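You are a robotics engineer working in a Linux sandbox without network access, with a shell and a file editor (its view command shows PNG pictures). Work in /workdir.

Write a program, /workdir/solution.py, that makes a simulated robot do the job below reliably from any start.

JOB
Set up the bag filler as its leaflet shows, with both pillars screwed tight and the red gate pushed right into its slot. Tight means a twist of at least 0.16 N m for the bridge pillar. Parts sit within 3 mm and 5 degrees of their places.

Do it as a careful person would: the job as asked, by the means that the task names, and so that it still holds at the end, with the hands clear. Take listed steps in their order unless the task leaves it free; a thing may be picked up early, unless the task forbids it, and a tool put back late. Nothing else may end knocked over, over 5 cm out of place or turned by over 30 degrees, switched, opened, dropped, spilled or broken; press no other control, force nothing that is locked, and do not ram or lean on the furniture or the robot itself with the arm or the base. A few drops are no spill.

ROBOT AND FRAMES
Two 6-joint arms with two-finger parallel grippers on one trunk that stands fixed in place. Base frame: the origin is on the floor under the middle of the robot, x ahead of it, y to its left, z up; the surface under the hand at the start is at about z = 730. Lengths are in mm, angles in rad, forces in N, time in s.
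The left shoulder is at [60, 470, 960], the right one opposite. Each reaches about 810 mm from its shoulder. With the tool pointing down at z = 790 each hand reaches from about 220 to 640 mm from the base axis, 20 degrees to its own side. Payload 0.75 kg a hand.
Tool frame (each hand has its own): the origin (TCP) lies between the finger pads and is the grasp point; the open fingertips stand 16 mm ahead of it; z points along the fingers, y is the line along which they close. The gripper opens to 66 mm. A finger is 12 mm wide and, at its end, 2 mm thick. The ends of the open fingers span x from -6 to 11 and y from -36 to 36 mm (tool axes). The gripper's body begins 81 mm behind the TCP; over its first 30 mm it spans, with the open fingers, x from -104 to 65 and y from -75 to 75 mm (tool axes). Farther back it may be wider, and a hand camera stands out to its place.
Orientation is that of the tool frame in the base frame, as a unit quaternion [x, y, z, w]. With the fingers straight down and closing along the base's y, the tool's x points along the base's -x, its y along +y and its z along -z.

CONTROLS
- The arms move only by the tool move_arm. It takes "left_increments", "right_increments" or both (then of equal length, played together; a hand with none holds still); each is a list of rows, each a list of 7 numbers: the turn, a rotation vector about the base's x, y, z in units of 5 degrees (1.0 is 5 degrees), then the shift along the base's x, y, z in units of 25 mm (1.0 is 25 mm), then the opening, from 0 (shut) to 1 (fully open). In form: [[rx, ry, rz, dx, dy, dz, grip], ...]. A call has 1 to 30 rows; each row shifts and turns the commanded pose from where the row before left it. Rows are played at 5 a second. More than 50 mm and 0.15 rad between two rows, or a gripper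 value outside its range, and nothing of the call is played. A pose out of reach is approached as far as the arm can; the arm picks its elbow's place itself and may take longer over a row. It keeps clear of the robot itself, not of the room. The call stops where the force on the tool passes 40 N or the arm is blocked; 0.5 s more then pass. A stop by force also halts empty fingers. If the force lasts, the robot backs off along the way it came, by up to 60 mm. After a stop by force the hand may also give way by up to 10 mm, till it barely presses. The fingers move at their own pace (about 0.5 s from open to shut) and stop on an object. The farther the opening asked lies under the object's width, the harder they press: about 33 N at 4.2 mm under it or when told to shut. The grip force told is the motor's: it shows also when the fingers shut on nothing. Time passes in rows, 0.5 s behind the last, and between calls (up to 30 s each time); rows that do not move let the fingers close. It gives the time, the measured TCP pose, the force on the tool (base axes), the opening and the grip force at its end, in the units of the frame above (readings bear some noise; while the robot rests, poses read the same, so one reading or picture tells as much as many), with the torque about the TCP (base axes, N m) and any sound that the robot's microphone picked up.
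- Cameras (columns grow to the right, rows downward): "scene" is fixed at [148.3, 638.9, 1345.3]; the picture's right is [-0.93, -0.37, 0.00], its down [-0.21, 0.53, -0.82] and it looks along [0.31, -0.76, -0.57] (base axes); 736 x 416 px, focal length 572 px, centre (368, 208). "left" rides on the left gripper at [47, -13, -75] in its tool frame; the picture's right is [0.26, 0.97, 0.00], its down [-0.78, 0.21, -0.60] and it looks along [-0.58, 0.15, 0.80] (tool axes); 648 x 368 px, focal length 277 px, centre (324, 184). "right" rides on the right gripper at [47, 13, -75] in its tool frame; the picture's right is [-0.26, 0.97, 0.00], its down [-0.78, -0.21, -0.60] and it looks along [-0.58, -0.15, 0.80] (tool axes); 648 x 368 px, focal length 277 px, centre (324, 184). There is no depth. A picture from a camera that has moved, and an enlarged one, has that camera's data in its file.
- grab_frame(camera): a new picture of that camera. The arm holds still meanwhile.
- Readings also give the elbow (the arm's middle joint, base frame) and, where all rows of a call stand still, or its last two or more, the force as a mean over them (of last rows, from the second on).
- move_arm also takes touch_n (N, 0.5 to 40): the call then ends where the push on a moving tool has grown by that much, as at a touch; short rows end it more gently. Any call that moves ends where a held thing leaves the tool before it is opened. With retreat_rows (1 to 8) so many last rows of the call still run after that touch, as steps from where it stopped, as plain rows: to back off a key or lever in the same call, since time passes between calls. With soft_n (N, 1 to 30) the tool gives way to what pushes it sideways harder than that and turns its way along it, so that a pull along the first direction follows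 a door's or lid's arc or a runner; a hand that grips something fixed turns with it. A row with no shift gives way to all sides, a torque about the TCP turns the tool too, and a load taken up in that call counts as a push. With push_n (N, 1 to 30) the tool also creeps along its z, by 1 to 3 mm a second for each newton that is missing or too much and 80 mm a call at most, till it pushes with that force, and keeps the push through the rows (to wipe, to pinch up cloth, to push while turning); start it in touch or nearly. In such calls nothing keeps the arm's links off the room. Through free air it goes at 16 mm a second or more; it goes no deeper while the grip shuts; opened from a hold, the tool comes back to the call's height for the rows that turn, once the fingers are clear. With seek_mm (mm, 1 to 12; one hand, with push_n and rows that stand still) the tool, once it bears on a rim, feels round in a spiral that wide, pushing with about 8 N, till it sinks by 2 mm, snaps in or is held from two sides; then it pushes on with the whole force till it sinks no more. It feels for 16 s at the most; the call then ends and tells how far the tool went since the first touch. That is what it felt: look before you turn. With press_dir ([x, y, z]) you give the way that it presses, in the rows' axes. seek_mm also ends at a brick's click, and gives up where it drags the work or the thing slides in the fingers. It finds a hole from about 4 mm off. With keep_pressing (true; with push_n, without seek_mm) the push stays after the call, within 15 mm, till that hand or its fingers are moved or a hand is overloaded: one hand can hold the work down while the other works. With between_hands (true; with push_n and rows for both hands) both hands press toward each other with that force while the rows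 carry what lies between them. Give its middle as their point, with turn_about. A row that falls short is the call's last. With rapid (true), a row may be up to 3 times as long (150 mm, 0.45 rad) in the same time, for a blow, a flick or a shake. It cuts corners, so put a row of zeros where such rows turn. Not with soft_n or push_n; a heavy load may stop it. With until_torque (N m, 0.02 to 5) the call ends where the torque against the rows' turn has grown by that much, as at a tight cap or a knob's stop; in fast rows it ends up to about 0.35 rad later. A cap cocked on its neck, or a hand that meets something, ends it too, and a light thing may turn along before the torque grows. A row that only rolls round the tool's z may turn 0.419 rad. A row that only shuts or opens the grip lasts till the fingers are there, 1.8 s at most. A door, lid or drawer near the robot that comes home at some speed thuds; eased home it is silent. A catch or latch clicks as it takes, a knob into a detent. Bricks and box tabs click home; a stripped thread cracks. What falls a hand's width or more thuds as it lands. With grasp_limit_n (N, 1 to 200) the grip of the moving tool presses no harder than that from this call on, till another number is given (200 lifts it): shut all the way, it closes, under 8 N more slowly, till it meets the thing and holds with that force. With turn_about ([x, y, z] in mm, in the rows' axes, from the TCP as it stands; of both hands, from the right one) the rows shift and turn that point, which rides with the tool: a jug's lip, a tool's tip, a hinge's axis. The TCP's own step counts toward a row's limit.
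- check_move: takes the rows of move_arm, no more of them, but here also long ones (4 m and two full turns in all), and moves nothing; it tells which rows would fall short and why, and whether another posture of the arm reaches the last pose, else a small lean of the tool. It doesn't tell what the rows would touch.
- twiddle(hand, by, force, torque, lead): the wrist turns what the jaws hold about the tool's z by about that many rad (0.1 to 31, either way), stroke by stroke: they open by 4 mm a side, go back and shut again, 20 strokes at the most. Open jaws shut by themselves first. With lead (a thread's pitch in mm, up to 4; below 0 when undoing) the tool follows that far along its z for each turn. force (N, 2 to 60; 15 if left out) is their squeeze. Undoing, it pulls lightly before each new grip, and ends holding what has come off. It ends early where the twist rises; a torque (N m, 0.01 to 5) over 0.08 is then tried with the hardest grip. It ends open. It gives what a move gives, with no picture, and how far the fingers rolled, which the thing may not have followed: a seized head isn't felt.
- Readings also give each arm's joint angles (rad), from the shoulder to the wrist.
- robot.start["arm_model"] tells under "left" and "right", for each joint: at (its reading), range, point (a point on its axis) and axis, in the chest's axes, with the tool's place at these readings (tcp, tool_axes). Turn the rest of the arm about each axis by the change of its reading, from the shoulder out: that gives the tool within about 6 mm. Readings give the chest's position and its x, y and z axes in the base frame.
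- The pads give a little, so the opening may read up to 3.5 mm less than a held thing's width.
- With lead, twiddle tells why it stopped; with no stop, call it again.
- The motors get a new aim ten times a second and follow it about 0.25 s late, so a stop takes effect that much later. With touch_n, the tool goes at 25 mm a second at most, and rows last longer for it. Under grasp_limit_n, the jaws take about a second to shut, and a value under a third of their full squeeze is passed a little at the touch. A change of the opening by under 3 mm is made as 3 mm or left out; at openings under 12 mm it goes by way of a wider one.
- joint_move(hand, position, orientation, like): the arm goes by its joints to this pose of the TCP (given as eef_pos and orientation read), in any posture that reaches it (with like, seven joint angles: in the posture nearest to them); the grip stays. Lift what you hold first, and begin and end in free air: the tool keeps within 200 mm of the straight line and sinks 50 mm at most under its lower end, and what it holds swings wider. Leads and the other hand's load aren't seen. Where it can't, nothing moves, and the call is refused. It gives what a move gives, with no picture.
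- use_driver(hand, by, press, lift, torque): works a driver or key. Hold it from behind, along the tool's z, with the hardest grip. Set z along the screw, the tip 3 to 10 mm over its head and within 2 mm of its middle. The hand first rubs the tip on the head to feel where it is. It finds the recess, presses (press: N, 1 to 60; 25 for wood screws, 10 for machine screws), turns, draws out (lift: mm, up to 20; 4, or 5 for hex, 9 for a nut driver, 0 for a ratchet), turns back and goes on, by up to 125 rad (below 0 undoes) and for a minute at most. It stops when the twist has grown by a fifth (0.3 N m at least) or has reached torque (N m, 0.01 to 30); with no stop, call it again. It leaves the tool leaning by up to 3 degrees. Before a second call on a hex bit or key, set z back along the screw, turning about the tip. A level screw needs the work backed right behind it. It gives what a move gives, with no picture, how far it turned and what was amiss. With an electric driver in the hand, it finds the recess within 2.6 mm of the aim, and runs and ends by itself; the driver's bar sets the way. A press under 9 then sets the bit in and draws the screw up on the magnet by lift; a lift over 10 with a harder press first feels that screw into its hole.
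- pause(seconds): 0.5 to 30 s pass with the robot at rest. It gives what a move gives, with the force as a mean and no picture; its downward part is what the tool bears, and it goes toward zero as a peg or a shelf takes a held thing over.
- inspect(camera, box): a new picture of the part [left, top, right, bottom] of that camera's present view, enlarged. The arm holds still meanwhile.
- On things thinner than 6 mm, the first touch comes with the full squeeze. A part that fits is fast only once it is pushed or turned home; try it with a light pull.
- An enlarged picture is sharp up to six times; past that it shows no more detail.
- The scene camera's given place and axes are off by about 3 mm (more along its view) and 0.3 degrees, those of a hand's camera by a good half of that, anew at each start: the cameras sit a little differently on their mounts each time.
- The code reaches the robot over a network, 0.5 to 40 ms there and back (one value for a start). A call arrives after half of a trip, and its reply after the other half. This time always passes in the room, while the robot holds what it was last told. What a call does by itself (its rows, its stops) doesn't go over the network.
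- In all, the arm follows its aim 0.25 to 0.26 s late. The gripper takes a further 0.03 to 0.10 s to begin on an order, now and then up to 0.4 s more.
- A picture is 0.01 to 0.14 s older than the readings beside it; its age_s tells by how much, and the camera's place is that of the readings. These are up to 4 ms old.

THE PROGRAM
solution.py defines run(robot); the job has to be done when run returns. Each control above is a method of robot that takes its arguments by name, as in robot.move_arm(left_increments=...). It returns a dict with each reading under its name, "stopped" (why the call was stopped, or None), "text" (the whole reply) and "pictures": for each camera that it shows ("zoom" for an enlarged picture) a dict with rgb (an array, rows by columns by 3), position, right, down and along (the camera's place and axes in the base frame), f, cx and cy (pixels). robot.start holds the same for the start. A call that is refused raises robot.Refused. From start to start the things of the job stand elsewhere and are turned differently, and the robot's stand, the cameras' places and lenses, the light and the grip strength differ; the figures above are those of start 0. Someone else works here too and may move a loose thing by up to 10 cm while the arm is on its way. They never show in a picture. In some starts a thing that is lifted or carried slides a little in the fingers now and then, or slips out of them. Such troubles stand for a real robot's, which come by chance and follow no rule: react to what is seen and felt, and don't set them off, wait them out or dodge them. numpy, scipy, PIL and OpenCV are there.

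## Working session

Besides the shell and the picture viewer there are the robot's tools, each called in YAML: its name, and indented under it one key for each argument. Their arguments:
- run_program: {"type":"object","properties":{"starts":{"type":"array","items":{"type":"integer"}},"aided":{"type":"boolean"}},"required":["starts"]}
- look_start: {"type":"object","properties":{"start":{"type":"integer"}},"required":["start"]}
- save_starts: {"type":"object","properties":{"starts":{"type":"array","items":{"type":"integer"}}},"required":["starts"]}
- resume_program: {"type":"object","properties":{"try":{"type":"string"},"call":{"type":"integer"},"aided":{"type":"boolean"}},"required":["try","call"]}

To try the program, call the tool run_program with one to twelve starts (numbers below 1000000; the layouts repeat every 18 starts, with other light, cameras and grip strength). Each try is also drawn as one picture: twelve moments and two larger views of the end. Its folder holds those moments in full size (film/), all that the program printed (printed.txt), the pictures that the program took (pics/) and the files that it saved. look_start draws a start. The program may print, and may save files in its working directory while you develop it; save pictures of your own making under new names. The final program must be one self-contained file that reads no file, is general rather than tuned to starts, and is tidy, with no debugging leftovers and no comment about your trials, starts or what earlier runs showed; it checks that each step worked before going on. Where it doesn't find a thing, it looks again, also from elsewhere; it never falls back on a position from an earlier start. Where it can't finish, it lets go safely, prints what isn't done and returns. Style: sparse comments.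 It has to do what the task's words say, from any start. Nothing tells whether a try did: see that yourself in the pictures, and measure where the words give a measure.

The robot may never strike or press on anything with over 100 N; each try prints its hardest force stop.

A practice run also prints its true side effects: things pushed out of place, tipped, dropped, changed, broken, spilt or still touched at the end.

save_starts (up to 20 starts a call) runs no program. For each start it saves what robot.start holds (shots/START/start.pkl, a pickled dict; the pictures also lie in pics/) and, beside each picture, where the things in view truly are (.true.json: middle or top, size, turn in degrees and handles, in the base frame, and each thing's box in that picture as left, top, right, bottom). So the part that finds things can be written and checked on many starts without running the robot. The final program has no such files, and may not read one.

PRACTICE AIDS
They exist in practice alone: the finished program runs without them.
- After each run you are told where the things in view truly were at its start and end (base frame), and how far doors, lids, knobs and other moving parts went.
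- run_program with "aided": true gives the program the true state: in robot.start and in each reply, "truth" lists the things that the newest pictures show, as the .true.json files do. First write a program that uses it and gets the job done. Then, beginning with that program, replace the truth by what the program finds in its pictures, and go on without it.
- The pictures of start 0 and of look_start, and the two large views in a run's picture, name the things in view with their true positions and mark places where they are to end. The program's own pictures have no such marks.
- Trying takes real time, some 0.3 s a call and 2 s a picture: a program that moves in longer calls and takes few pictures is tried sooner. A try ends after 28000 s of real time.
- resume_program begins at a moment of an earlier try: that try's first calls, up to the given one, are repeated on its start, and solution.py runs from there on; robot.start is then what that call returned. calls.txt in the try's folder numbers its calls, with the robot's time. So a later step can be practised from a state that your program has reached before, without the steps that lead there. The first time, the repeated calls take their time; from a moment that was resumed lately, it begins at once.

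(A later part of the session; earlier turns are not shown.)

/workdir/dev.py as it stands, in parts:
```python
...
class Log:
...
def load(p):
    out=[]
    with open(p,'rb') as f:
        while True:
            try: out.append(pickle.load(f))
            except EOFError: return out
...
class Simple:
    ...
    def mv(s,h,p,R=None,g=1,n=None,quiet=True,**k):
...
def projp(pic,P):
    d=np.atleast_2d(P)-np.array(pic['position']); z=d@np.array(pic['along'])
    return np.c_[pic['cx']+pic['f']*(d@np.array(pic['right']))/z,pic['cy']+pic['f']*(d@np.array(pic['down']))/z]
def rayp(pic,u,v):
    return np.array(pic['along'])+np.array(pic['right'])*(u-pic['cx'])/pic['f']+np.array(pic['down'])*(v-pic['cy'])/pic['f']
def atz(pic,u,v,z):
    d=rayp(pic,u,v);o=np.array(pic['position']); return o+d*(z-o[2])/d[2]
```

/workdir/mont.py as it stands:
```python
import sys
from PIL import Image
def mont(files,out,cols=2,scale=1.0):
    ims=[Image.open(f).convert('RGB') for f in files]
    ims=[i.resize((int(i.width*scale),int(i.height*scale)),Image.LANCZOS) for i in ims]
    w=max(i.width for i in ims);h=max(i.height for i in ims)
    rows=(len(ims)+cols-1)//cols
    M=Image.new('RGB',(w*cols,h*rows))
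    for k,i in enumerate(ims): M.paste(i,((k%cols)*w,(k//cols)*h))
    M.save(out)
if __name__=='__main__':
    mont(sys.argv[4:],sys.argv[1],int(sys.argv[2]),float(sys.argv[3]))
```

View /workdir/tmp/a.png

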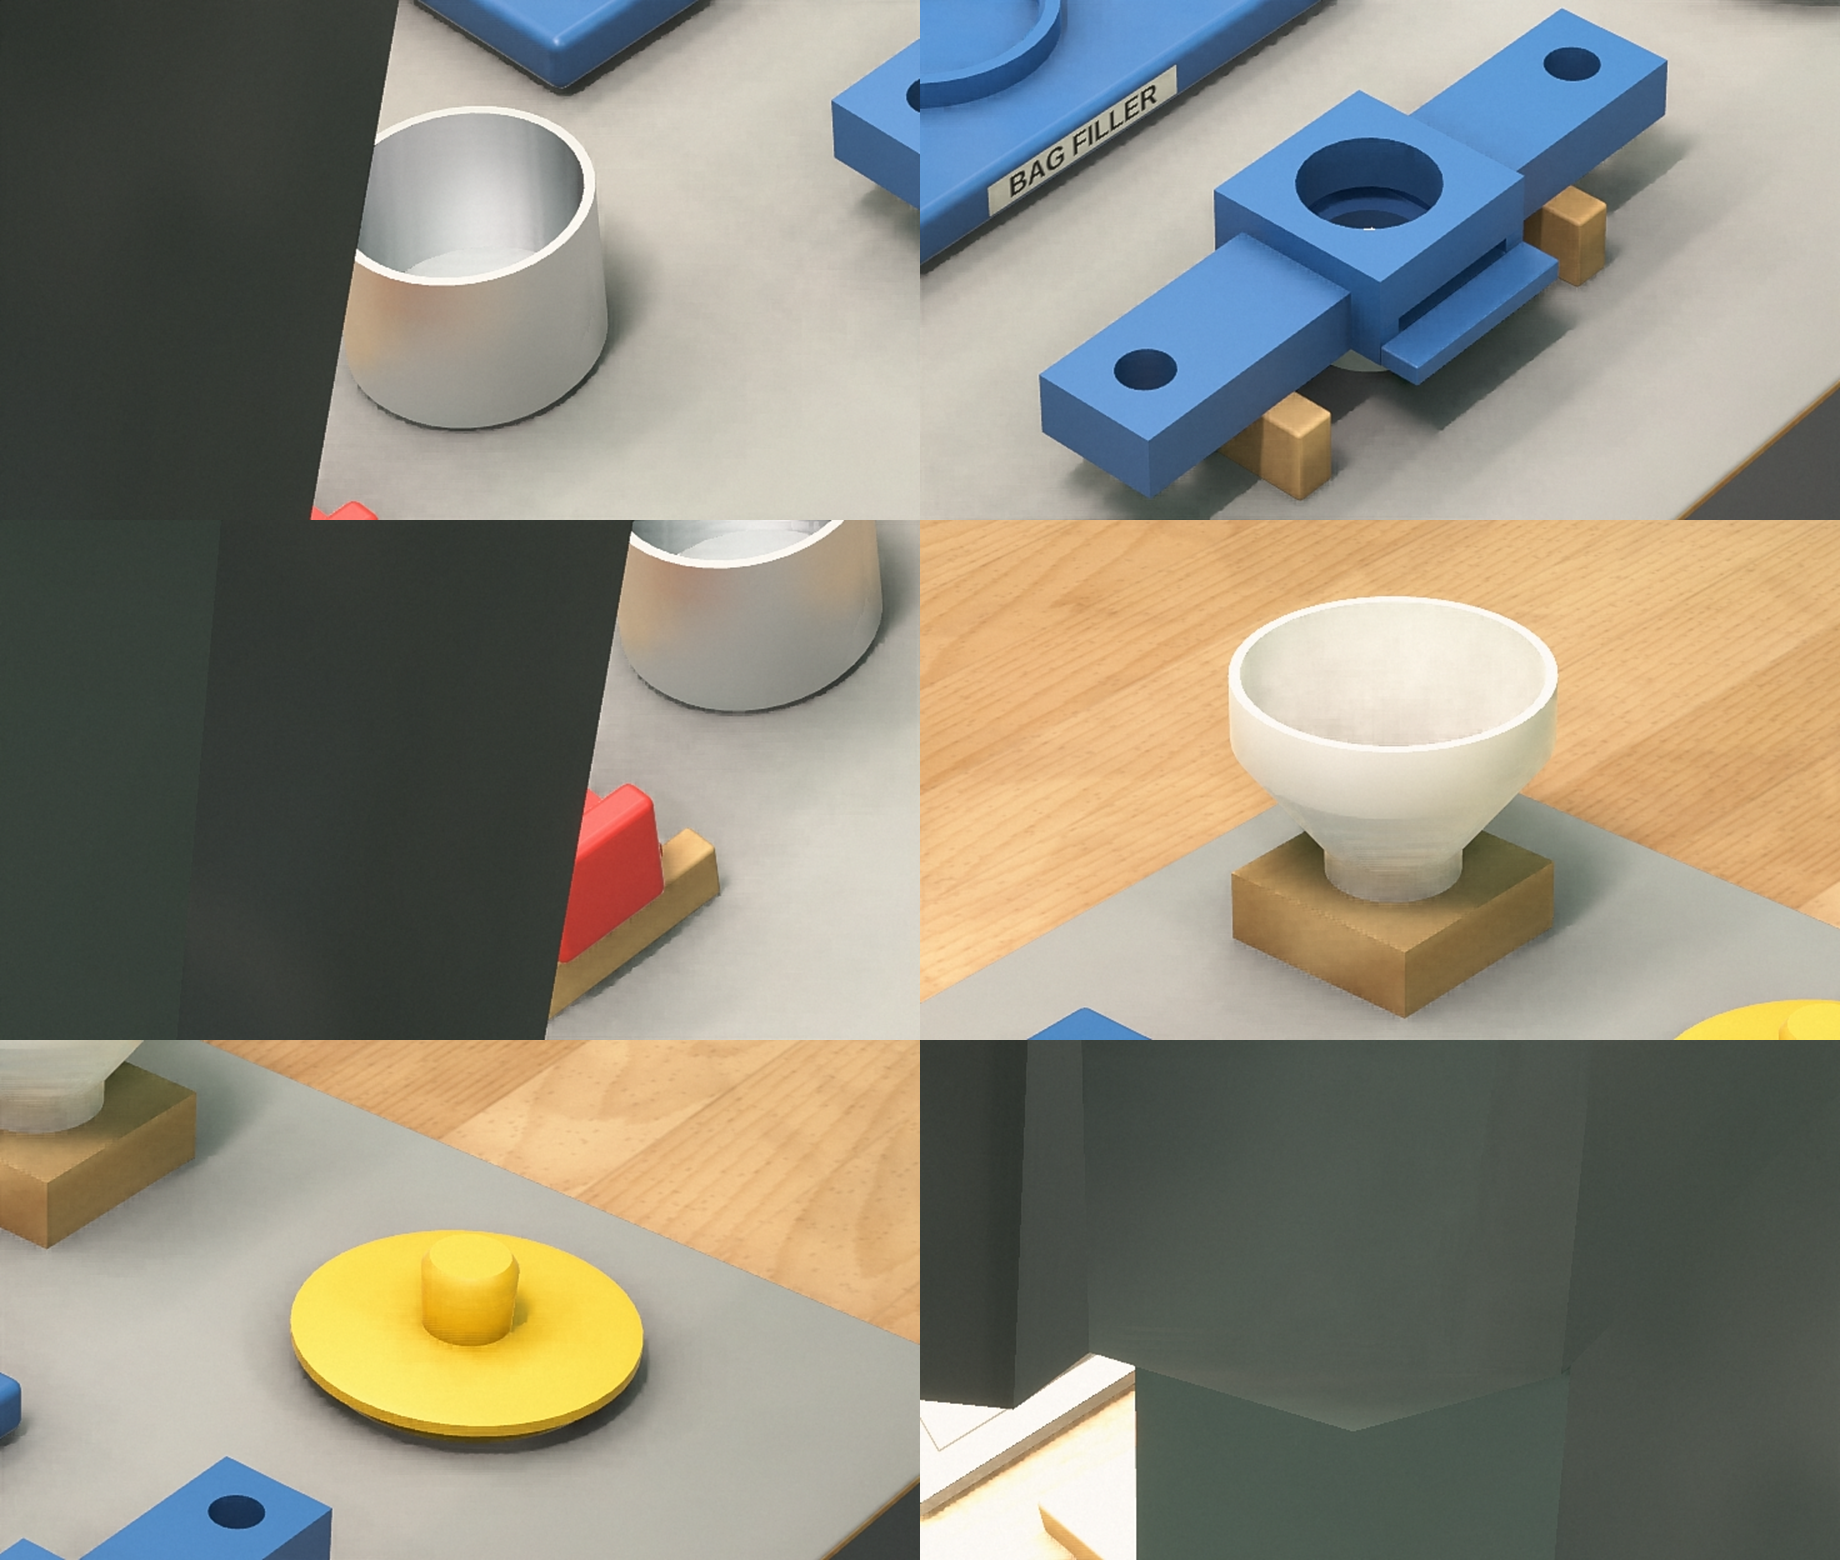

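```bash
cd /workdir; cat > t3.py <<'E'
from dev import *
L=load('runs/006_start3/log.pkl')
Z=[r['pictures']['zoom'] for n,k,r in L if n=='inspect']
def uv(x,y): return ((x%920)/1.25,(y%520)/1.25)
def onz(p,x,y,z): return atz(p,*uv(x,y),z)
def vert(p,x,y,xy):
    d=rayp(p,*uv(x,y));o=np.array(p['position']); t=((np.array(xy[:2])-o[:2])@d[:2])/(d[:2]@d[:2]); return (o+t*d)
p=Z[1]
B=[onz(p,*c,779) for c in [(1215,190),(1381,281),(1523,176),(1359,91)]]; c=np.mean(B,0); print('block',np.array(B)-c,c)
print('bore',onz(p,1295,184,779)-c,onz(p,1443,184,779)-c)
print('block bottom',vert(p,1381,363,B[1]),'lip top',vert(p,1381,346,B[1]))
for z in (772,773,774,775):
  print(z,[ (onz(p,*a,z)-c)[:2] for a in [(1040,376),(1150,440),(1562,9),(1667,61),(1145,369),(1571,63),(1114,369),(1177,369),(1241,232),(1350,293)]])
a=onz(p,1150,440,774); print(vert(p,1150,497,a))
zl=vert(p,1381,346,B[1])[2]
print([onz(p,*a,zl)-c for a in[(1418,368),(1558,264),(1399,331),(1506,251)]]); print(vert(p,1399,318,onz(p,1399,331,zl)))
a=onz(p,1300,499,739);print('rest',a-c,vert(p,1300,435,a),onz(p,1331,478,739)-c,onz(p,1574,286,739)-c,onz(p,1605,264,739)-c)
p=Z[3]
a=[onz(p,*a,739) for a in [(1233,937),(1405,1018),(1554,921)]];print('stand',a,vert(p,1405,951,a[1]))
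r=[onz(p,*a,817) for a in [(1229,676),(1558,673),(1393,596),(1393,752),(1240,676),(1547,673)]];print(r);c=(r[0]+r[1])/2
for a,b in [((1229,735),(1558,735)),((1325,850),(1462,850)),((1325,868),(1462,868))]:
    z=vert(p,(a[0]+b[0])/2,a[1],c)[2];print(z,np.linalg.norm(onz(p,*a,z)-onz(p,*b,z)))
p=Z[4]
k=[onz(p,*a,769) for a in[(430,1256),(511,1256)]];c=(k[0]+k[1])/2;print(c,np.linalg.norm(k[0]-k[1]))
for a,b in [((421,1272),(519,1272)),((423,1318),(511,1318)),((291,1328),(643,1330))]:
    z=vert(p,(a[0]+b[0])/2,a[1],c)[2];print(z,np.linalg.norm(onz(p,*a,z)-onz(p,*b,z)))
E
python3 t3.py;  python3 mont.py tmp/a.png 2 1.25 $(ls runs/006_start17/pics/*zoom.png | sed -n '1p;3p;6p') $(ls runs/006_start7/pics/*zoom.png | sed -n '2p;3p;7p')
```

```text
block [[ 22.71  22.77   0.  ]
 [-22.7   22.56   0.  ]
 [-22.64 -22.75   0.  ]
 [ 22.63 -22.58   0.  ]] [323.14  -0.05 779.  ]
bore [11.5  10.39  0.  ] [-11.77  -9.76   0.  ]
block bottom [300.43  22.51 757.56] lip top [300.43  22.51 762.05]
772 [array([14.7 , 82.66]), array([-14.84,  82.11]), array([ 14.62, -82.29]), array([-15.05, -82.14]), array([ 0.43, 67.49]), array([  0.41, -67.77]), array([ 5.08, 71.53]), array([-4.38, 63.33]), array([15.27, 23.07]), array([-14.83,  23.11])]
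773 [array([13.84, 83.47]), array([-15.64,  82.91]), array([ 13.76, -81.19]), array([-15.85, -81.04]), array([-0.41, 68.33]), array([ -0.42, -66.7 ]), array([ 4.24, 72.35]), array([-5.2 , 64.17]), array([14.41, 23.98]), array([-15.64,  24.02])]
774 [array([12.99, 84.27]), array([-16.45,  83.72]), array([ 12.9 , -80.09]), array([-16.66, -79.94]), array([-1.24, 69.16]), array([ -1.25, -65.62]), array([ 3.4 , 73.18]), array([-6.03, 65.01]), array([13.55, 24.9 ]), array([-16.44,  24.93])]
775 [array([12.13, 85.07]), array([-17.25,  84.52]), array([ 12.05, -78.98]), array([-17.46, -78.84]), array([-2.07, 69.99]), array([ -2.08, -64.54]), array([ 2.56, 74.  ]), array([-6.85, 65.85]), array([12.69, 25.81]), array([-17.25,  25.84])]
[306.98  83.97 759.39]
[array([-32.83,  22.82, -16.95]), array([-33.45, -21.55, -16.95]), array([-22.4 ,  16.59, -16.95]), array([-22.5 , -17.75, -16.95])]
[300.74  16.55 765.48]
rest [-23.52  48.56 -40.  ] [299.49  48.4  756.  ] [-24.11  39.75 -40.  ] [-23.29 -40.46 -40.  ] [-23.71 -50.73 -40.  ]
stand [array([ 517.6 , -159.88,  739.  ]), array([ 457.72, -159.79,  739.  ]), array([ 458.9 , -221.38,  739.  ])] [ 457.72 -159.78  759.13]
[array([ 516.78, -159.91,  817.  ]), array([ 454.84, -215.7 ,  817.  ]), array([ 514.47, -220.52,  817.  ]), array([ 459.56, -157.38,  817.  ]), array([ 514.68, -161.73,  817.  ]), array([ 456.95, -213.87,  817.  ])]
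799.4933920661014 84.05643159410121
765.381145557589 35.578217833411614
759.9399591113377 35.670093898251494
[ 347.95 -188.99  769.  ] 19.543452436422395
764.4011001625672 23.700431445373262
751.0286794423247 21.427120101308777
748.1101047330292 85.73317647879999
```

View /workdir/tmp/a.png

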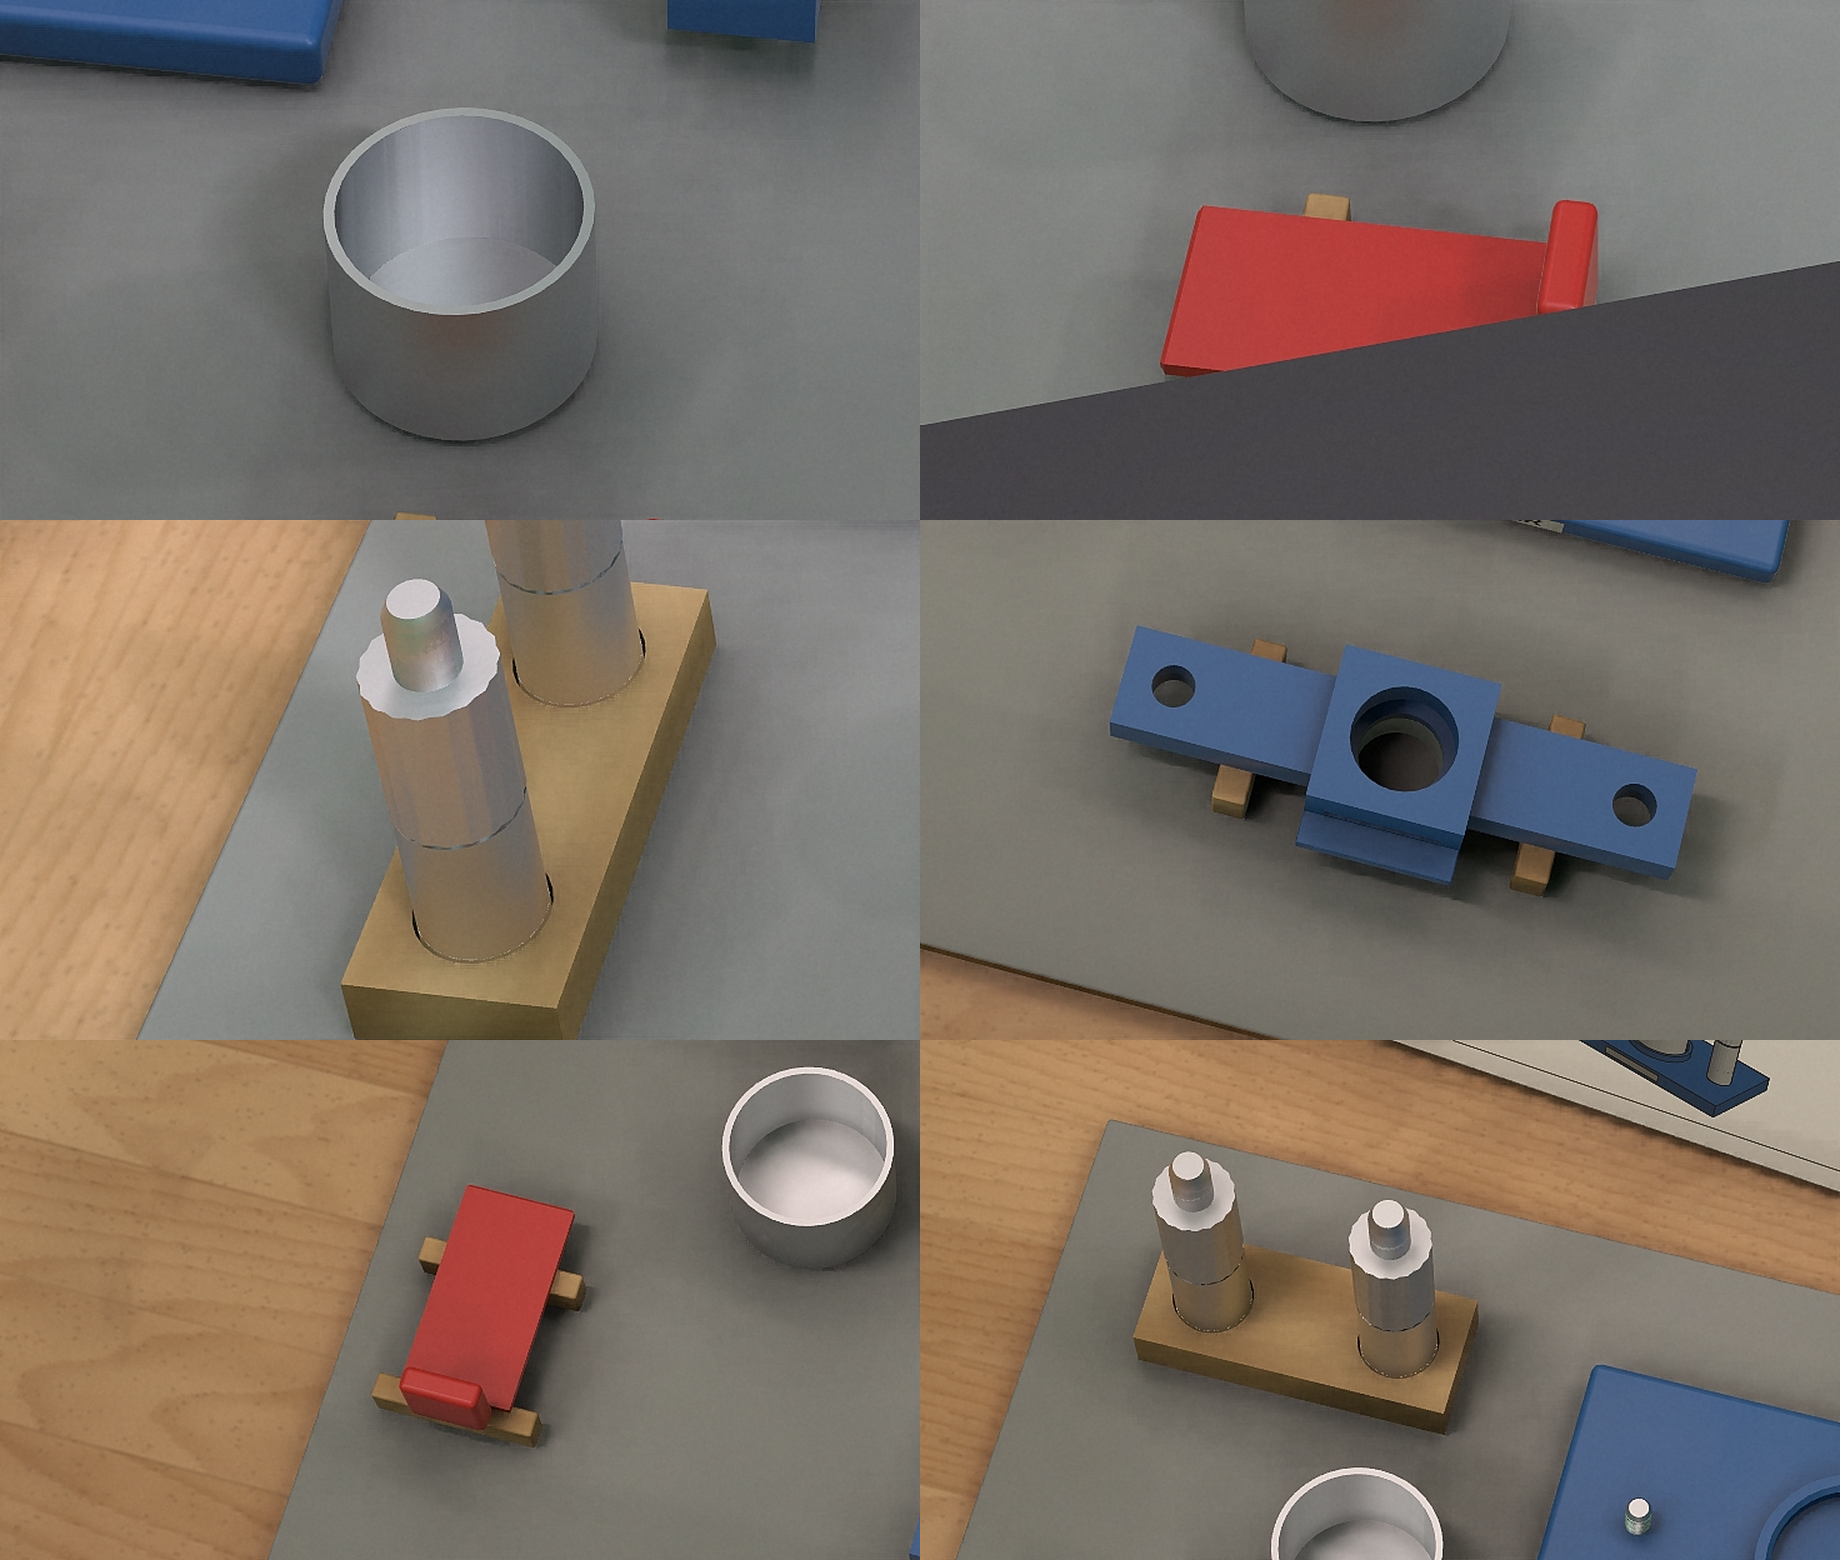

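```bash
cd /workdir; cat > vis.py <<'E'
import cv2
import numpy as np
from scipy.spatial.transform import Rotation

EX, EY, EZ = np.eye(3)


def unit(v):
    return v / (np.linalg.norm(v, axis=-1, keepdims=True) + 1e-12)


def rot(v):
    return cv2.Rodrigues(np.asarray(v, float))[0]


def rotvec(R):
    return Rotation.from_matrix(R).as_rotvec()


def pose(p=(0, 0, 0), R=None):
    T = np.eye(4)
    T[:3, 3] = p
    if R is not None:
        T[:3, :3] = R
    return T


def flat(x, y, z, yaw=0.0):
    return pose((x, y, z), rot(EZ * yaw))


def inv(T):
    return pose(-T[:3, :3].T @ T[:3, 3], T[:3, :3].T)


def apply(T, P):
    return np.asarray(P) @ T[:3, :3].T + T[:3, 3]


def nudge(T, d):
    """T shifted by d[:3] and turned by d[3:] about its own origin, in the outer axes."""
    return pose(T[:3, 3] + d[:3], rot(d[3:]) @ T[:3, :3])


def gap(A, B):
    """The nudge that takes B to A."""
    return np.r_[A[:3, 3] - B[:3, 3], rotvec(A[:3, :3] @ B[:3, :3].T)]


def yaw_of(T):
    return np.arctan2(T[1, 0], T[0, 0])


BLUE, RED, YELLOW, WOOD, GREY, METAL, WHITE = range(7)
# Each colour is told from its surroundings by one mix of red, green and blue.
MIX = np.array([[-1, 0, 1], [1, -1, 0], [.5, .5, -1], [1, 0, -1], [-1, 0, 1], [.6, .6, .6], [.6, .6, .6]], float)


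class Box:
    def __init__(self, colour, lo, hi, round_by=0.0, lower_edges=True):
        self.colour, self.round, self.lower_edges = colour, round_by, lower_edges
        self.lo, self.hi = np.array(lo, float), np.array(hi, float)

    def edges(self, eye, step):
        lo, hi = self.lo + self.round, self.hi - self.round
        out = []
        for a in range(3):
            b, c = (a + 1) % 3, (a + 2) % 3
            n = int(np.clip((hi[a] - lo[a]) / step, 2, 60))
            along = lo[a] + (hi[a] - lo[a]) * (np.arange(n) + .7) / (n + .4)
            for sb in (-1, 1):
                for sc in (-1, 1):
                    if not self.lower_edges and ((b == 2 and sb < 0) or (c == 2 and sc < 0)):
                        continue
                    P = np.zeros((n, 3))
                    P[:, a], P[:, b], P[:, c] = along, (hi if sb > 0 else lo)[b], (hi if sc > 0 else lo)[c]
                    facing = int(sb * (eye[b] - P[0, b]) > self.round) + int(sc * (eye[c] - P[0, c]) > self.round)
                    if facing == 0 or (facing == 2 and self.round > .6):
                        continue
                    T = np.tile(np.eye(3)[a], (n, 1))
                    corner = sb * np.eye(3)[b] + sc * np.eye(3)[c]
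                    N = unit(np.cross(T[0], P[0] - eye))
                    N = N * np.sign(N @ corner + 1e-9)
                    P += self.round * (N if facing == 1 else corner * .7)
                    out.append((P, T, np.tile(N, (n, 1)), np.full(n, facing == 1)))
        return out

    def hides(self, P, eye, shrink):
        d = eye - P
        d = np.where(np.abs(d) < 1e-9, 1e-9, d)
        shrink = shrink + (self.round * .45 if shrink > 0 else 0)
        t1, t2 = (self.lo + shrink - P) / d, (self.hi - shrink - P) / d
        return np.maximum(np.minimum(t1, t2).max(1), 0) < np.minimum(np.maximum(t1, t2).min(1), 1)

    def distance(self, P):
        d = np.maximum(self.lo - P, P - self.hi)
        return np.linalg.norm(np.maximum(d, 0), axis=1) + np.minimum(d.max(1), 0)


class Lathe:
    """A turned solid: (radius, height) pairs from the bottom up, and further circles on its top."""

    def __init__(self, colour, profile, at=(0, 0), circles=(), smooth=(), solid=True):
        self.colour, self.profile, self.circles = colour, np.array(profile, float).reshape(-1, 2), circles
        self.at, self.smooth, self.solid = np.array([at[0], at[1], 0.0]), smooth, solid

    def edges(self, eye, step):
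        eye = eye - self.at
        out = []

        def ring(r, z):
            n = int(np.clip(2 * np.pi * r / step, 12, 90))
            a = np.arange(n) * 2 * np.pi / n
            U = np.c_[np.cos(a), np.sin(a), 0 * a]
            return U, U * r + EZ * z, np.cross(EZ, U)

        for r, z in self.circles:
            U, P, T = ring(r, z)
            out.append((P + self.at, T, U, np.zeros(len(P), bool)))
        if not len(self.profile):
            return out
        d = np.diff(self.profile, axis=0)
        normals = np.vstack([[0, -1], unit(np.c_[d[:, 1], -d[:, 0]]), [0, 1]])
        for i, (r, z) in enumerate(self.profile):
            U, P, T = ring(r, z)
            n0, n1 = (U * n[0] + EZ * n[1] for n in normals[i:i + 2])
            facing = sum((((eye - P) * n).sum(1) > 0).astype(int) for n in (n0, n1))
            keep = facing == 1 if i in self.smooth else facing > 0
            out.append((P[keep] + self.at, T[keep], (n0 + n1)[keep], facing[keep] == 1))
        for (r0, z0), (r1, z1), (nr, nz) in zip(self.profile, self.profile[1:], normals[1:]):
            c = (r0 * nr - (eye[2] - z0) * nz) / (nr * np.hypot(*eye[:2]) + 1e-9) if nr > .2 else 2
            n = int(np.hypot(r1 - r0, z1 - z0) / step + .5)
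            if abs(c) < .98 and n:
                for a in np.arctan2(eye[1], eye[0]) + np.array([-1, 1]) * np.arccos(c):
                    u = np.array([np.cos(a), np.sin(a), 0])
                    A, B = u * r0 + EZ * z0, u * r1 + EZ * z1
                    P = A + np.outer((np.arange(n) + .5) / n, B - A)
                    out.append((P + self.at, np.tile(unit(B - A), (n, 1)), np.tile(u * nr + EZ * nz, (n, 1)), np.ones(n, bool)))
        return out

    def hides(self, P, eye, shrink):
        hit = np.zeros(len(P), bool)
        if not self.solid:
            return hit
        P, d = P - self.at, eye - P
        dz = np.where(np.abs(d[:, 2]) < 1e-9, 1e-9, d[:, 2])
        for (r0, z0), (r1, z1) in zip(self.profile, self.profile[1:]):
            if z1 - z0 < 1:
                continue
            k = (r1 - r0) / (z1 - z0)
            ta, tb = (z0 + shrink - P[:, 2]) / dz, (z1 - shrink - P[:, 2]) / dz
            lo, hi = np.maximum(np.minimum(ta, tb), 0), np.minimum(np.maximum(ta, tb), 1)
            r, dr = r0 - shrink + k * (P[:, 2] - z0), k * dz
            a = (d[:, :2] ** 2).sum(1) - dr ** 2
            b = (P[:, :2] * d[:, :2]).sum(1) - r * dr
            c = (P[:, :2] ** 2).sum(1) - r ** 2
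            for t in (lo, hi, np.clip(-b / np.where(np.abs(a) < 1e-9, 1e-9, a), lo, hi)):
                hit |= (lo < hi) & (a * t * t + 2 * b * t + c < 0)
        return hit

    def distance(self, P):
        if not len(self.profile):
            return np.full(len(P), 1e3)
        r, z = np.hypot(*(P - self.at)[:, :2].T), P[:, 2]
        best = np.full(len(P), 1e3)
        for (r0, z0), (r1, z1) in zip(self.profile, self.profile[1:]):
            if z1 > z0:
                side = (r - np.interp(z, (z0, z1), (r0, r1))) * (z1 - z0) / np.hypot(r1 - r0, z1 - z0)
                d = np.c_[side, np.maximum(z0 - z, z - z1)]
                best = np.minimum(best, np.linalg.norm(np.maximum(d, 0), axis=1) + np.minimum(d.max(1), 0))
        return best


class Thing:
    def __init__(self, name, shape, T=None):
        self.name, self.shape, self.T = name, shape, T


class Picture:
    def __init__(self, data):
        self.rgb = np.asarray(data["rgb"]).astype(np.float32)
        self.f, self.centre = float(data["f"]), np.array([data["cx"], data["cy"]], float) - .5
        axes = np.array([data["right"], data["down"], data["along"]], float).T
        self.told = pose(data["position"], Rotation.from_matrix(axes).as_matrix())
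        self.size = np.array(self.rgb.shape[1::-1])
        self.soft = cv2.GaussianBlur(self.rgb, (0, 0), .7)
        self.blocked = np.zeros(self.rgb.shape[:2], np.uint8)

    def project(self, C):
        return C[..., :2] / np.maximum(C[..., 2:], 1e-3) * self.f + self.centre

    def sample(self, image, uv):
        uv = uv.astype(np.float32)
        return cv2.remap(image, uv[..., 0], uv[..., 1], cv2.INTER_LINEAR, borderMode=cv2.BORDER_REPLICATE)


def outline(pic, cam, thing, others, spacing=5.0):
    """Points on those edges of a thing that the picture should show."""
    rel = inv(cam) @ thing.T
    eye = inv(rel)[:3, 3]
    parts = []
    for k, solid in enumerate(thing.shape):
        middle = (solid.lo + solid.hi) / 2 if isinstance(solid, Box) else solid.at + EZ * 20
        step = max(spacing * np.linalg.norm(eye - middle) / pic.f, .6)
        parts += [(*e, np.full(len(e[0]), solid.colour), np.full(len(e[0]), k)) for e in solid.edges(eye, step)]
    P, T, N, rim, colour, index = (np.concatenate(x) for x in zip(*parts))
    C = apply(rel, P)
    uv = pic.project(C)
    keep = (C[:, 2] > 15) & (uv > 3).all(1) & (uv < pic.size - 4).all(1)
    keep[keep] = pic.blocked[uv[keep, 1].astype(int), uv[keep, 0].astype(int)] == 0
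    for other in [thing] + [o for o in others if o is not thing and o.T is not None]:
        to = inv(other.T) @ thing.T
        for solid in other.shape:
            if keep.any():
                keep[keep] = ~solid.hides(apply(to, P[keep]), apply(to, eye), .3)
    P, T, N, rim, colour, index, C, uv = (x[keep] for x in (P, T, N, rim, colour, index, C, uv))
    t = unit(pic.project(C + .1 * T @ rel[:3, :3].T) - uv)
    n = np.c_[t[:, 1], -t[:, 0]]
    n *= np.where(((pic.project(C + .1 * N @ rel[:3, :3].T) - uv) * n).sum(1) < 0, -1, 1)[:, None]
    return dict(P=P, uv=uv, n=n, rim=rim, colour=colour, index=index)


def edge_strength(pic, E, offsets):
    """How much of an edge lies at each offset along each point's normal."""
    n = E["n"][:, None]
    t = n[..., ::-1] * [1, -1]
    at = E["uv"][:, None] + n * offsets[None, :, None]
    slope = sum(pic.sample(pic.soft, at + t * k - n * .75) - pic.sample(pic.soft, at + t * k + n * .75) for k in (-1.3, 0, 1.3)) / 3
    own = (slope * MIX[E["colour"]][:, None]).sum(2)
    any_edge = np.linalg.norm(slope, axis=2) * .6
    coloured = (E["colour"] < METAL)[:, None]
    return np.where(coloured & E["rim"][:, None], np.maximum(own, 0), any_edge)


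def find_edges(pic, E, reach):
    """The offset of the likeliest edge from each point, and a weight for it."""
    if not len(E["uv"]):
        return np.zeros(0), np.zeros(0)
    step = .5 if reach < 7 else 1.0
    offsets = np.arange(-reach, reach + .01, step)
    S = edge_strength(pic, E, offsets)
    peak = np.zeros(S.shape, bool)
    peak[:, 1:-1] = (S[:, 1:-1] >= S[:, :-2]) & (S[:, 1:-1] > S[:, 2:])
    score = np.where(peak, S / (S + 12), 0) * np.exp(-(offsets / reach) ** 2)
    k = np.clip(score.argmax(1), 1, len(offsets) - 2)
    i = np.arange(len(k))
    a, b, c = S[i, k - 1], S[i, k], S[i, k + 1]
    shift = offsets[k] + step * np.clip(.5 * (a - c) / np.minimum(a - 2 * b + c, -1e-6), -.5, .5)
    return shift, np.where(peak[i, k] & (b > 2.5), b * b / (b * b + 50), 0)


def pixel_slopes(pic, cam, W, n, about):
    """How far world points move along their normals in the picture per nudge about a point."""
    C = apply(inv(cam), W)
    g = np.c_[n, -(n * C[:, :2]).sum(1) / C[:, 2]] * (pic.f / C[:, 2:]) @ cam[:3, :3].T
    return np.c_[g, np.cross(W - about, g)]
E
cat > geo.py <<'E'
from vis import *
PAR=dict(base_x=50,base_y=95,base_h=14,base_r=2,base_z0=1,ring_o=30,ring_i=26.5,ring_h=20,stud_r=4,stud_y=68,stud_c=1,stud_t=28,
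 board_x=160,board_y=270,
 rack_x0=80,rack_x1=120,rack_y0=133,rack_y1=237,rack_h=16,st_x=90,st_y=-190,st_w=30,st_h=20,
 rb_x0=-100,rb_x1=-50,rb_y0=40,rb_y1=50,rb_h=18,
 rg_x0=-81,rg_x1=-73,rg_x2=-34,rg_x3=-26,rg_y=25,rg_h=12,rg_h2=12,
 p_r=12,p_r2=12,p_m=45,p_h=80,p_pin=6,p_c=95,p_t=4.5,p_top=99,
 c_r0=25.5,c_r1=24,c_ri=22,c_h=38,
 b_x=15,b_y=83,b_z0=18,b_z1=32,b_w=23,b_wy=23,b_zb=16.5,b_top=38,b_bore=15.7,b_hole=6.4,b_hy=68,b_lip=-33,b_ly=22.5,b_lz=21,b_sy=17.5,b_sz=25,b_sp=15,
 g_x0=-29,g_x1=37,g_y=17,g_t=3,g_hx0=-37,g_hx1=-29,g_hy=14,g_h=24,g_hz=0,g_r=1.5,
 h_r=42,h_ri=39.5,h_z2=53,h_z1=19,h_n=18,h_top=70,
 v_r=43,v_z0=6,v_z1=9,v_k0=10.5,v_k1=12,v_kz=26,v_k2=9.7,v_top=30,v_p=38)
def shapes(q):
    class O: pass
    p=O(); p.__dict__.update(q)
    S={}
    S['base']=[Box(BLUE,(-p.base_x,-p.base_y,p.base_z0),(p.base_x,p.base_y,p.base_h),p.base_r),Lathe(BLUE,[(p.ring_o,p.base_h),(p.ring_o,p.ring_h)],circles=[(p.ring_i,p.ring_h)])]+[Lathe(METAL,[(p.stud_r,p.base_h),(p.stud_r,p.stud_t-p.stud_c),(p.stud_r-p.stud_c,p.stud_t)],at=(0,s*p.stud_y),smooth=(1,2)) for s in(-1,1)]
    S['board']=[Box(GREY,(-p.board_x,-p.board_y,-1),(p.board_x,p.board_y,0)),Box(WOOD,(p.rack_x0,p.rack_y0,0),(p.rack_x1,p.rack_y1,p.rack_h)),Box(WOOD,(p.st_x-p.st_w,p.st_y-p.st_w,0),(p.st_x+p.st_w,p.st_y+p.st_w,p.st_h)),
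      Box(WOOD,(p.rb_x0,p.rb_y0,0),(p.rb_x1,p.rb_y1,p.rb_h),1),Box(WOOD,(p.rb_x0,-p.rb_y1,0),(p.rb_x1,-p.rb_y0,p.rb_h),1),
      Box(WOOD,(p.rg_x0,228-p.rg_y,0),(p.rg_x1,228+p.rg_y,p.rg_h),1),Box(WOOD,(p.rg_x2,228-p.rg_y,0),(p.rg_x3,228+p.rg_y,p.rg_h2),1)]
    S['pillar']=[Lathe(METAL,[(p.p_r,0),(p.p_r,p.p_m),(p.p_r2,p.p_m+1),(p.p_r2,p.p_h)],smooth=(2,)),Lathe(METAL,[(p.p_pin,p.p_h),(p.p_pin,p.p_c),(p.p_t,p.p_top)],smooth=(1,))]
    S['cup']=[Lathe(METAL,[(p.c_r0,0),(p.c_r1,p.c_h)],circles=[(p.c_ri,p.c_h)])]
    S['bridge']=[Box(BLUE,(-p.b_x,-p.b_y,p.b_z0),(p.b_x,p.b_y,p.b_z1)),Box(BLUE,(-p.b_w,-p.b_wy,p.b_zb),(p.b_w,p.b_wy,p.b_top)),Box(BLUE,(p.b_lip,-p.b_ly,p.b_zb),(-p.b_w+1,p.b_ly,p.b_lz)),
      Lathe(BLUE,[],circles=[(p.b_bore,p.b_top)])]+[Lathe(BLUE,[],at=(0,s*p.b_hy),circles=[(p.b_hole,p.b_z1)]) for s in(-1,1)]
    S['gate']=[Box(RED,(p.g_x0,-p.g_y,0),(p.g_x1,p.g_y,p.g_t)),Box(RED,(p.g_hx0,-p.g_hy,p.g_hz),(p.g_hx1,p.g_hy,p.g_h),p.g_r)]
    S['hopper']=[Lathe(WHITE,[(p.h_n,12),(p.h_n,p.h_z1),(p.h_r,p.h_z2),(p.h_r,p.h_top)],circles=[(p.h_ri,p.h_top)],smooth=(1,2))]
    S['cover']=[Lathe(YELLOW,[(p.v_r,p.v_z0),(p.v_r,p.v_z1)]),Lathe(YELLOW,[(p.v_k0,p.v_z1),(p.v_k1,p.v_kz),(p.v_k2,p.v_top)],smooth=(1,))]
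    return S
def world(truth,S):
    W=[]
    for t in truth:
        n=t['name'].split()[-1]
        if n=='leaflet':continue
        x,y,z=t['centre']; a=np.radians(t['yaw']+90); z=t['foot_top_z'][0] if n!='board' else 739
        T=flat(x,y,z,a)
        if n=='bridge': T=T@pose((5,0,0))
        W.append(Thing(n,S[n],T))
    return W
def draw(pic,cam,W,scale=1,which=None):
    im=cv2.resize(pic.rgb.astype(np.uint8),None,fx=scale,fy=scale,interpolation=cv2.INTER_CUBIC)
    for th in (which or W):
        if th.T is None: continue
        E=outline(pic,cam,th,W)
        for (u,v),r in zip((E['uv']+.5)*scale-.5,E['rim']): cv2.circle(im,(int(round(u*8)),int(round(v*8))),8,(0,255,0) if r else (255,0,255),-1,cv2.LINE_AA,3)
    return im
def savem(ims,path,cols=2):
    h=max(i.shape[0] for i in ims);w=max(i.shape[1] for i in ims);rows=(len(ims)+cols-1)//cols
    M=np.zeros((h*rows,w*cols,3),np.uint8)
    for k,i in enumerate(ims): M[k//cols*h:k//cols*h+i.shape[0],k%cols*w:k%cols*w+i.shape[1]]=i
    cv2.imwrite(path,M[...,::-1])
E
cat > fitgeo.py <<'E'
from dev import *; from geo import *
import json,sys
sets=[]
for run,st in (('002_start0',0),('006_start3',3),('006_start17',17),('006_start7',7),('007_start2',2),('007_start4',4),('007_start1',1),('007_start5',5)):
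    import glob,os
    fs=sorted(glob.glob(f'runs/{run}/pics/*zoom.png'))
    if st==0: fs=fs[8:]
    if not fs: continue
    pics=[]
    for f in fs:
        d=json.load(open(f[:-3]+'json')); d['rgb']=cv2.imread(f)[...,::-1]; p=Picture(d)
        dark=((cv2.GaussianBlur(p.rgb,(0,0),2).max(2)<88)&(np.ptp(p.soft,axis=2)<22)).astype(np.uint8)
        p.blocked=cv2.dilate(cv2.morphologyEx(dark,cv2.MORPH_OPEN,np.ones((25,25))),np.ones((17,17)))
        pics.append(p)
    th={}
    for c in ['scene','left','right']:
        for t in json.load(open(f'shots/{st}/pics/000_{c}.true.json'))['things']: th[(t['name'],tuple(t['centre']))]=t
    sets.append(dict(pics=pics,truth=list(th.values()),cam=pics[0].told.copy(),d={}))
par=dict(PAR)
if os.path.exists('par.json') and len(sys.argv)>1: par.update(json.load(open('par.json')))
fixed={'board_x','board_y','p_top','c_h','b_top','h_top','v_top','stud_t','g_h','b_sp','b_sy','b_sz','v_p'}
keys=[k for k in par if k not in fixed]
import vis
def raw(shape,eye,steps):
    return [np.concatenate([e[0] for e in s.edges(eye,st)]) for s,st in zip(shape,steps)]
for it,reach in enumerate([20,14,10,8,6,5,4,3,3,3]):
    S=shapes(par); Sd={k:shapes({**par,k:par[k]+1e-3}) for k in keys}
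    rows=[];nv=len(keys)+6*len(sets);objvar={}
    for si,s in enumerate(sets):
        W=world(s['truth'],S)
        for oi,th in enumerate(W):
            if (si,oi) not in objvar and th.name in('cup','cover','gate','bridge','pillar','hopper'): objvar[si,oi]=nv;nv+=6
            th.T=nudge(th.T,s['d'].get(oi,np.zeros(6)))
        s['W']=W
        for p in s['pics']:
            for oi,th in enumerate(W):
                E=outline(p,s['cam'],th,W,8)
                if len(E['uv'])==0: continue
                sh,w=find_edges(p,E,reach); Wp=apply(th.T,E['P'])
                Jo=pixel_slopes(p,s['cam'],Wp,E['n'],th.T[:3,3]); Jc=-pixel_slopes(p,s['cam'],Wp,E['n'],s['cam'][:3,3])
                Jp=np.zeros((len(w),len(keys)))
                if it>=2:
                  eye=inv(th.T)[:3,:3]@s['cam'][:3,3]+inv(th.T)[:3,3]
                  steps=[max(8*np.linalg.norm(eye-((x.lo+x.hi)/2 if isinstance(x,Box) else x.at+EZ*20))/p.f,.6) for x in th.shape]
                  r0=np.concatenate(raw(th.shape,eye,steps))
                  from scipy.spatial import cKDTree
                  idx=cKDTree(r0).query(E['P'])[1]
                  for j,k in enumerate(keys):
                    if not {'base':('base','ring','stud'),'board':('rack','st_','rb','rg'),'pillar':('p_',),'cup':('c_',),'bridge':('b_',),'gate':('g_',),'hopper':('h_',),'cover':('v_',)}[th.name] or not k.startswith({'base':('base','ring','stud'),'board':('rack','st_','rb','rg'),'pillar':('p_',),'cup':('c_',),'bridge':('b_',),'gate':('g_',),'hopper':('h_',),'cover':('v_',)}[th.name]): continue
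                    r1=np.concatenate(raw(Sd[k][th.name],eye,steps))
                    if r1.shape==r0.shape: Jp[:,j]=(((r1-r0)[idx]/1e-3@th.T[:3,:3].T)*Jo[:,:3]).sum(1).clip(-30,30)
                rows.append((si,oi,sh,w,Jo,Jc,Jp))
    x=np.zeros(nv)
    for irls in range(4):
        H=np.zeros((nv,nv));b=np.zeros(nv);ss=[]
        for si,oi,sh,w,Jo,Jc,Jp in rows:
            cols=list(range(len(keys)))+list(range(len(keys)+6*si,len(keys)+6*si+6));J=np.c_[Jp,Jc]
            if (si,oi) in objvar: cols+=list(range(objvar[si,oi],objvar[si,oi]+6));J=np.c_[J,Jo]
            r=sh-J@x[cols];ww=w/(1+(r/(reach/3.5))**2)**2;ss.append(r[w>.3])
            H[np.ix_(cols,cols)]+=J.T@(J*ww[:,None]);b[cols]+=J.T@(ww*sh)
        H[range(len(keys)),range(len(keys))]+=3
        for si in range(len(sets)): i=np.arange(6)+len(keys)+6*si;H[i,i]+=np.array([.1,.1,.1,1e4,1e4,1e4])
        for (si,oi),i0 in objvar.items():
            i=np.arange(6)+i0;nm=sets[si]['W'][oi].name; pr=np.array([300,300,3000,1e6,1e6,1e5]) if nm!='bridge' or sets[si]['W'][oi].T[2,3]>740.5 else np.array([1,1,1,1e2,1e2,1e3])
            H[i,i]+=pr;b[i]-=pr*sets[si]['d'].get(oi,np.zeros(6))
        x=np.linalg.solve(H,b)
    for j,k in enumerate(keys): par[k]+=x[j]
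    for si,s in enumerate(sets): s['cam']=nudge(s['cam'],x[len(keys)+6*si:][:6])
    for (si,oi),i0 in objvar.items(): sets[si]['d'][oi]=sets[si]['d'].get(oi,0)+x[i0:i0+6]
    print(it,np.median(np.abs(np.concatenate(ss))))
print({k:round(float(v),2) for k,v in par.items()}); json.dump(par,open('par.json','w'))
for s in sets: print(gap(s['cam'],s['pics'][0].told)*[1,1,1,57.3,57.3,57.3])
pickle.dump([[draw(p,s['cam'],s['W']) for p in s['pics']] for s in sets],open('tmp/ov.pkl','wb'))
E
cat > solution.py <<'E'
import sys; sys.path.insert(0,'/workdir')
from dev import *
def run(robot):
    robot=Log(robot); S=Simple(robot); mv=S.mv
    left=robot.start['pictures']['scene']['position'][1]>0
    mv('right',[330,-480 if left else -750,1050],D); mv('left',[330,750 if left else 480,1050],D)
    r=robot.grab_frame(camera='scene'); pic=r['pictures']['scene']
    tr=r['truth']
    things=tr['things'] if isinstance(tr,dict) else tr
    for t in things:
        if 'leaflet' in t['name'] or 'board' in t['name']: continue
        u,v=projp(pic,t['centre'])[0]
        w=62 if 'base' not in t['name'] else 90
        try: robot.inspect(camera='scene',box=[int(u-w),int(v-w*0.565),int(u+w),int(min(415,v+w*0.565))])
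        except robot.Refused as e: print(e)
E
```

```text
(no output)
```

run_program:
  starts: [2,4,1,5]
  aided: true

```text
start 2: the program ran to its end; ended at 9 s after 10 calls; force stops 0; side effects: none; picture: runs/007_start2/film.png
truly, at the start (base frame, mm): catch cup middle [370.0, 53.0, 758.0], turned -90.0 degrees; hopper bridge middle [297.0, 6.0, 758.0], turned -94.0 degrees; slide gate middle [355.0, 128.0, 763.0], turned -90.0 degrees; button hopper middle [490.0, -290.0, 782.0], turned -90.0 degrees; hopper cover middle [283.0, -206.0, 754.0], turned -161.0 degrees; bridge pillar middle [500.0, 115.0, 788.0], turned -90.0 degrees; bridge pillar middle [500.0, 55.0, 788.0], turned -90.0 degrees; filler board middle [400.0, -100.0, 744.0], turned -90.0 degrees; filler base middle [460.0, -100.0, 753.0], turned -90.0 degrees; bag filler leaflet middle [695.0, -14.0, 863.0], turned -93.0 degrees
truly, at the end (base frame, mm): catch cup middle [370.0, 53.0, 758.0], turned -90.0 degrees; hopper bridge middle [297.0, 6.0, 758.0], turned -94.0 degrees; slide gate middle [355.0, 128.0, 763.0], turned -90.0 degrees; button hopper middle [490.0, -290.0, 782.0], turned -90.0 degrees; hopper cover middle [283.0, -206.0, 754.0], turned -161.0 degrees; bridge pillar middle [500.0, 115.0, 788.0], turned -90.0 degrees; bridge pillar middle [500.0, 55.0, 788.0], turned -90.0 degrees

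start 4: the program ran to its end; ended at 9 s after 10 calls; force stops 0; side effects: none; picture: runs/007_start4/film.png
truly, at the start (base frame, mm): catch cup middle [420.0, 153.0, 758.0], turned -90.0 degrees; hopper bridge middle [370.0, 0.0, 760.0], turned -90.0 degrees; slide gate middle [406.0, 228.0, 763.0], turned -90.0 degrees; button hopper middle [540.0, -190.0, 782.0], turned -90.0 degrees; hopper cover middle [379.0, -180.0, 754.0], turned 103.0 degrees; bridge pillar middle [550.0, 215.0, 788.0], turned -90.0 degrees; bridge pillar middle [550.0, 155.0, 788.0], turned -90.0 degrees; filler board middle [450.0, 0.0, 744.0], turned -90.0 degrees; filler base middle [510.0, 0.0, 753.0], turned -90.0 degrees
truly, at the end (base frame, mm): catch cup middle [420.0, 153.0, 758.0], turned -90.0 degrees; hopper bridge middle [370.0, 0.0, 760.0], turned -90.0 degrees; slide gate middle [406.0, 228.0, 763.0], turned -90.0 degrees; button hopper middle [540.0, -190.0, 782.0], turned -90.0 degrees; hopper cover middle [379.0, -180.0, 754.0], turned 103.0 degrees; bridge pillar middle [550.0, 215.0, 788.0], turned -90.0 degrees; bridge pillar middle [550.0, 155.0, 788.0], turned -90.0 degrees

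start 1: the program ran to its end; ended at 9 s after 10 calls; force stops 1, the hardest at 40 N; side effects: none; picture: runs/007_start1/film.png
truly, at the start (base frame, mm): catch cup middle [401.0, 70.0, 758.0], turned -46.0 degrees; hopper bridge middle [362.0, -74.0, 759.0], turned -4.0 degrees; slide gate middle [406.0, 178.0, 763.0], turned -90.0 degrees; button hopper middle [540.0, -240.0, 782.0], turned -90.0 degrees; hopper cover middle [358.0, -227.0, 754.0], turned 60.0 degrees; bridge pillar middle [550.0, 165.0, 788.0], turned -90.0 degrees; bridge pillar middle [550.0, 105.0, 788.0], turned -90.0 degrees; filler board middle [450.0, -50.0, 744.0], turned -90.0 degrees; filler base middle [510.0, -50.0, 753.0], turned -90.0 degrees
truly, at the end (base frame, mm): catch cup middle [401.0, 70.0, 758.0], turned -46.0 degrees; hopper bridge middle [362.0, -74.0, 759.0], turned -4.0 degrees; slide gate middle [406.0, 178.0, 763.0], turned -90.0 degrees; button hopper middle [540.0, -240.0, 782.0], turned -90.0 degrees; hopper cover middle [358.0, -227.0, 754.0], turned 60.0 degrees; bridge pillar middle [550.0, 165.0, 788.0], turned -90.0 degrees; bridge pillar middle [550.0, 105.0, 788.0], turned -90.0 degrees
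right [ 330. -750. 1050.] t 5.8 err [ -1.5 100.3   8.1] [ 2.75  0.8  -1.83] F [2.1, -0.1, 0.8] [0.05, 0.18, 0.03] stopped in row 27 (right hand): the force on the tool passed its limit at 40 N (the readings are from after the stop); the commanded pose is now the measured one

start 5: the program ran to its end; ended at 9 s after 10 calls; force stops 1, the hardest at 40 N; side effects: none; picture: runs/007_start5/film.png
truly, at the start (base frame, mm): catch cup middle [420.0, 103.0, 758.0], turned -90.0 degrees; hopper bridge middle [370.0, -50.0, 760.0], turned -90.0 degrees; slide gate middle [406.0, 178.0, 763.0], turned -90.0 degrees; button hopper middle [540.0, -240.0, 782.0], turned -90.0 degrees; hopper cover middle [330.0, -206.0, 754.0], turned -163.0 degrees; bridge pillar middle [550.0, 165.0, 788.0], turned -90.0 degrees; bridge pillar middle [550.0, 105.0, 788.0], turned -90.0 degrees; filler board middle [450.0, -50.0, 744.0], turned -90.0 degrees; filler base middle [510.0, -50.0, 753.0], turned -90.0 degrees; bag filler leaflet middle [736.0, -89.0, 863.0], turned -86.0 degrees
truly, at the end (base frame, mm): catch cup middle [420.0, 103.0, 758.0], turned -90.0 degrees; hopper bridge middle [370.0, -50.0, 760.0], turned -90.0 degrees; slide gate middle [406.0, 178.0, 763.0], turned -90.0 degrees; button hopper middle [540.0, -240.0, 782.0], turned -90.0 degrees; hopper cover middle [330.0, -206.0, 754.0], turned -163.0 degrees; bridge pillar middle [550.0, 165.0, 788.0], turned -90.0 degrees; bridge pillar middle [550.0, 105.0, 788.0], turned -90.0 degrees
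right [ 330. -750. 1050.] t 5.7 err [  5.4 100.4  -2.1] [ 3.32  1.15 -2.41] F [2.7, -0.3, 3.2] [-0.25, 0.05, -0.09] stopped in row 26 (right hand): the force on the tool passed its limit at 40 N (the readings are from after the stop); the commanded pose is now the measured one
```

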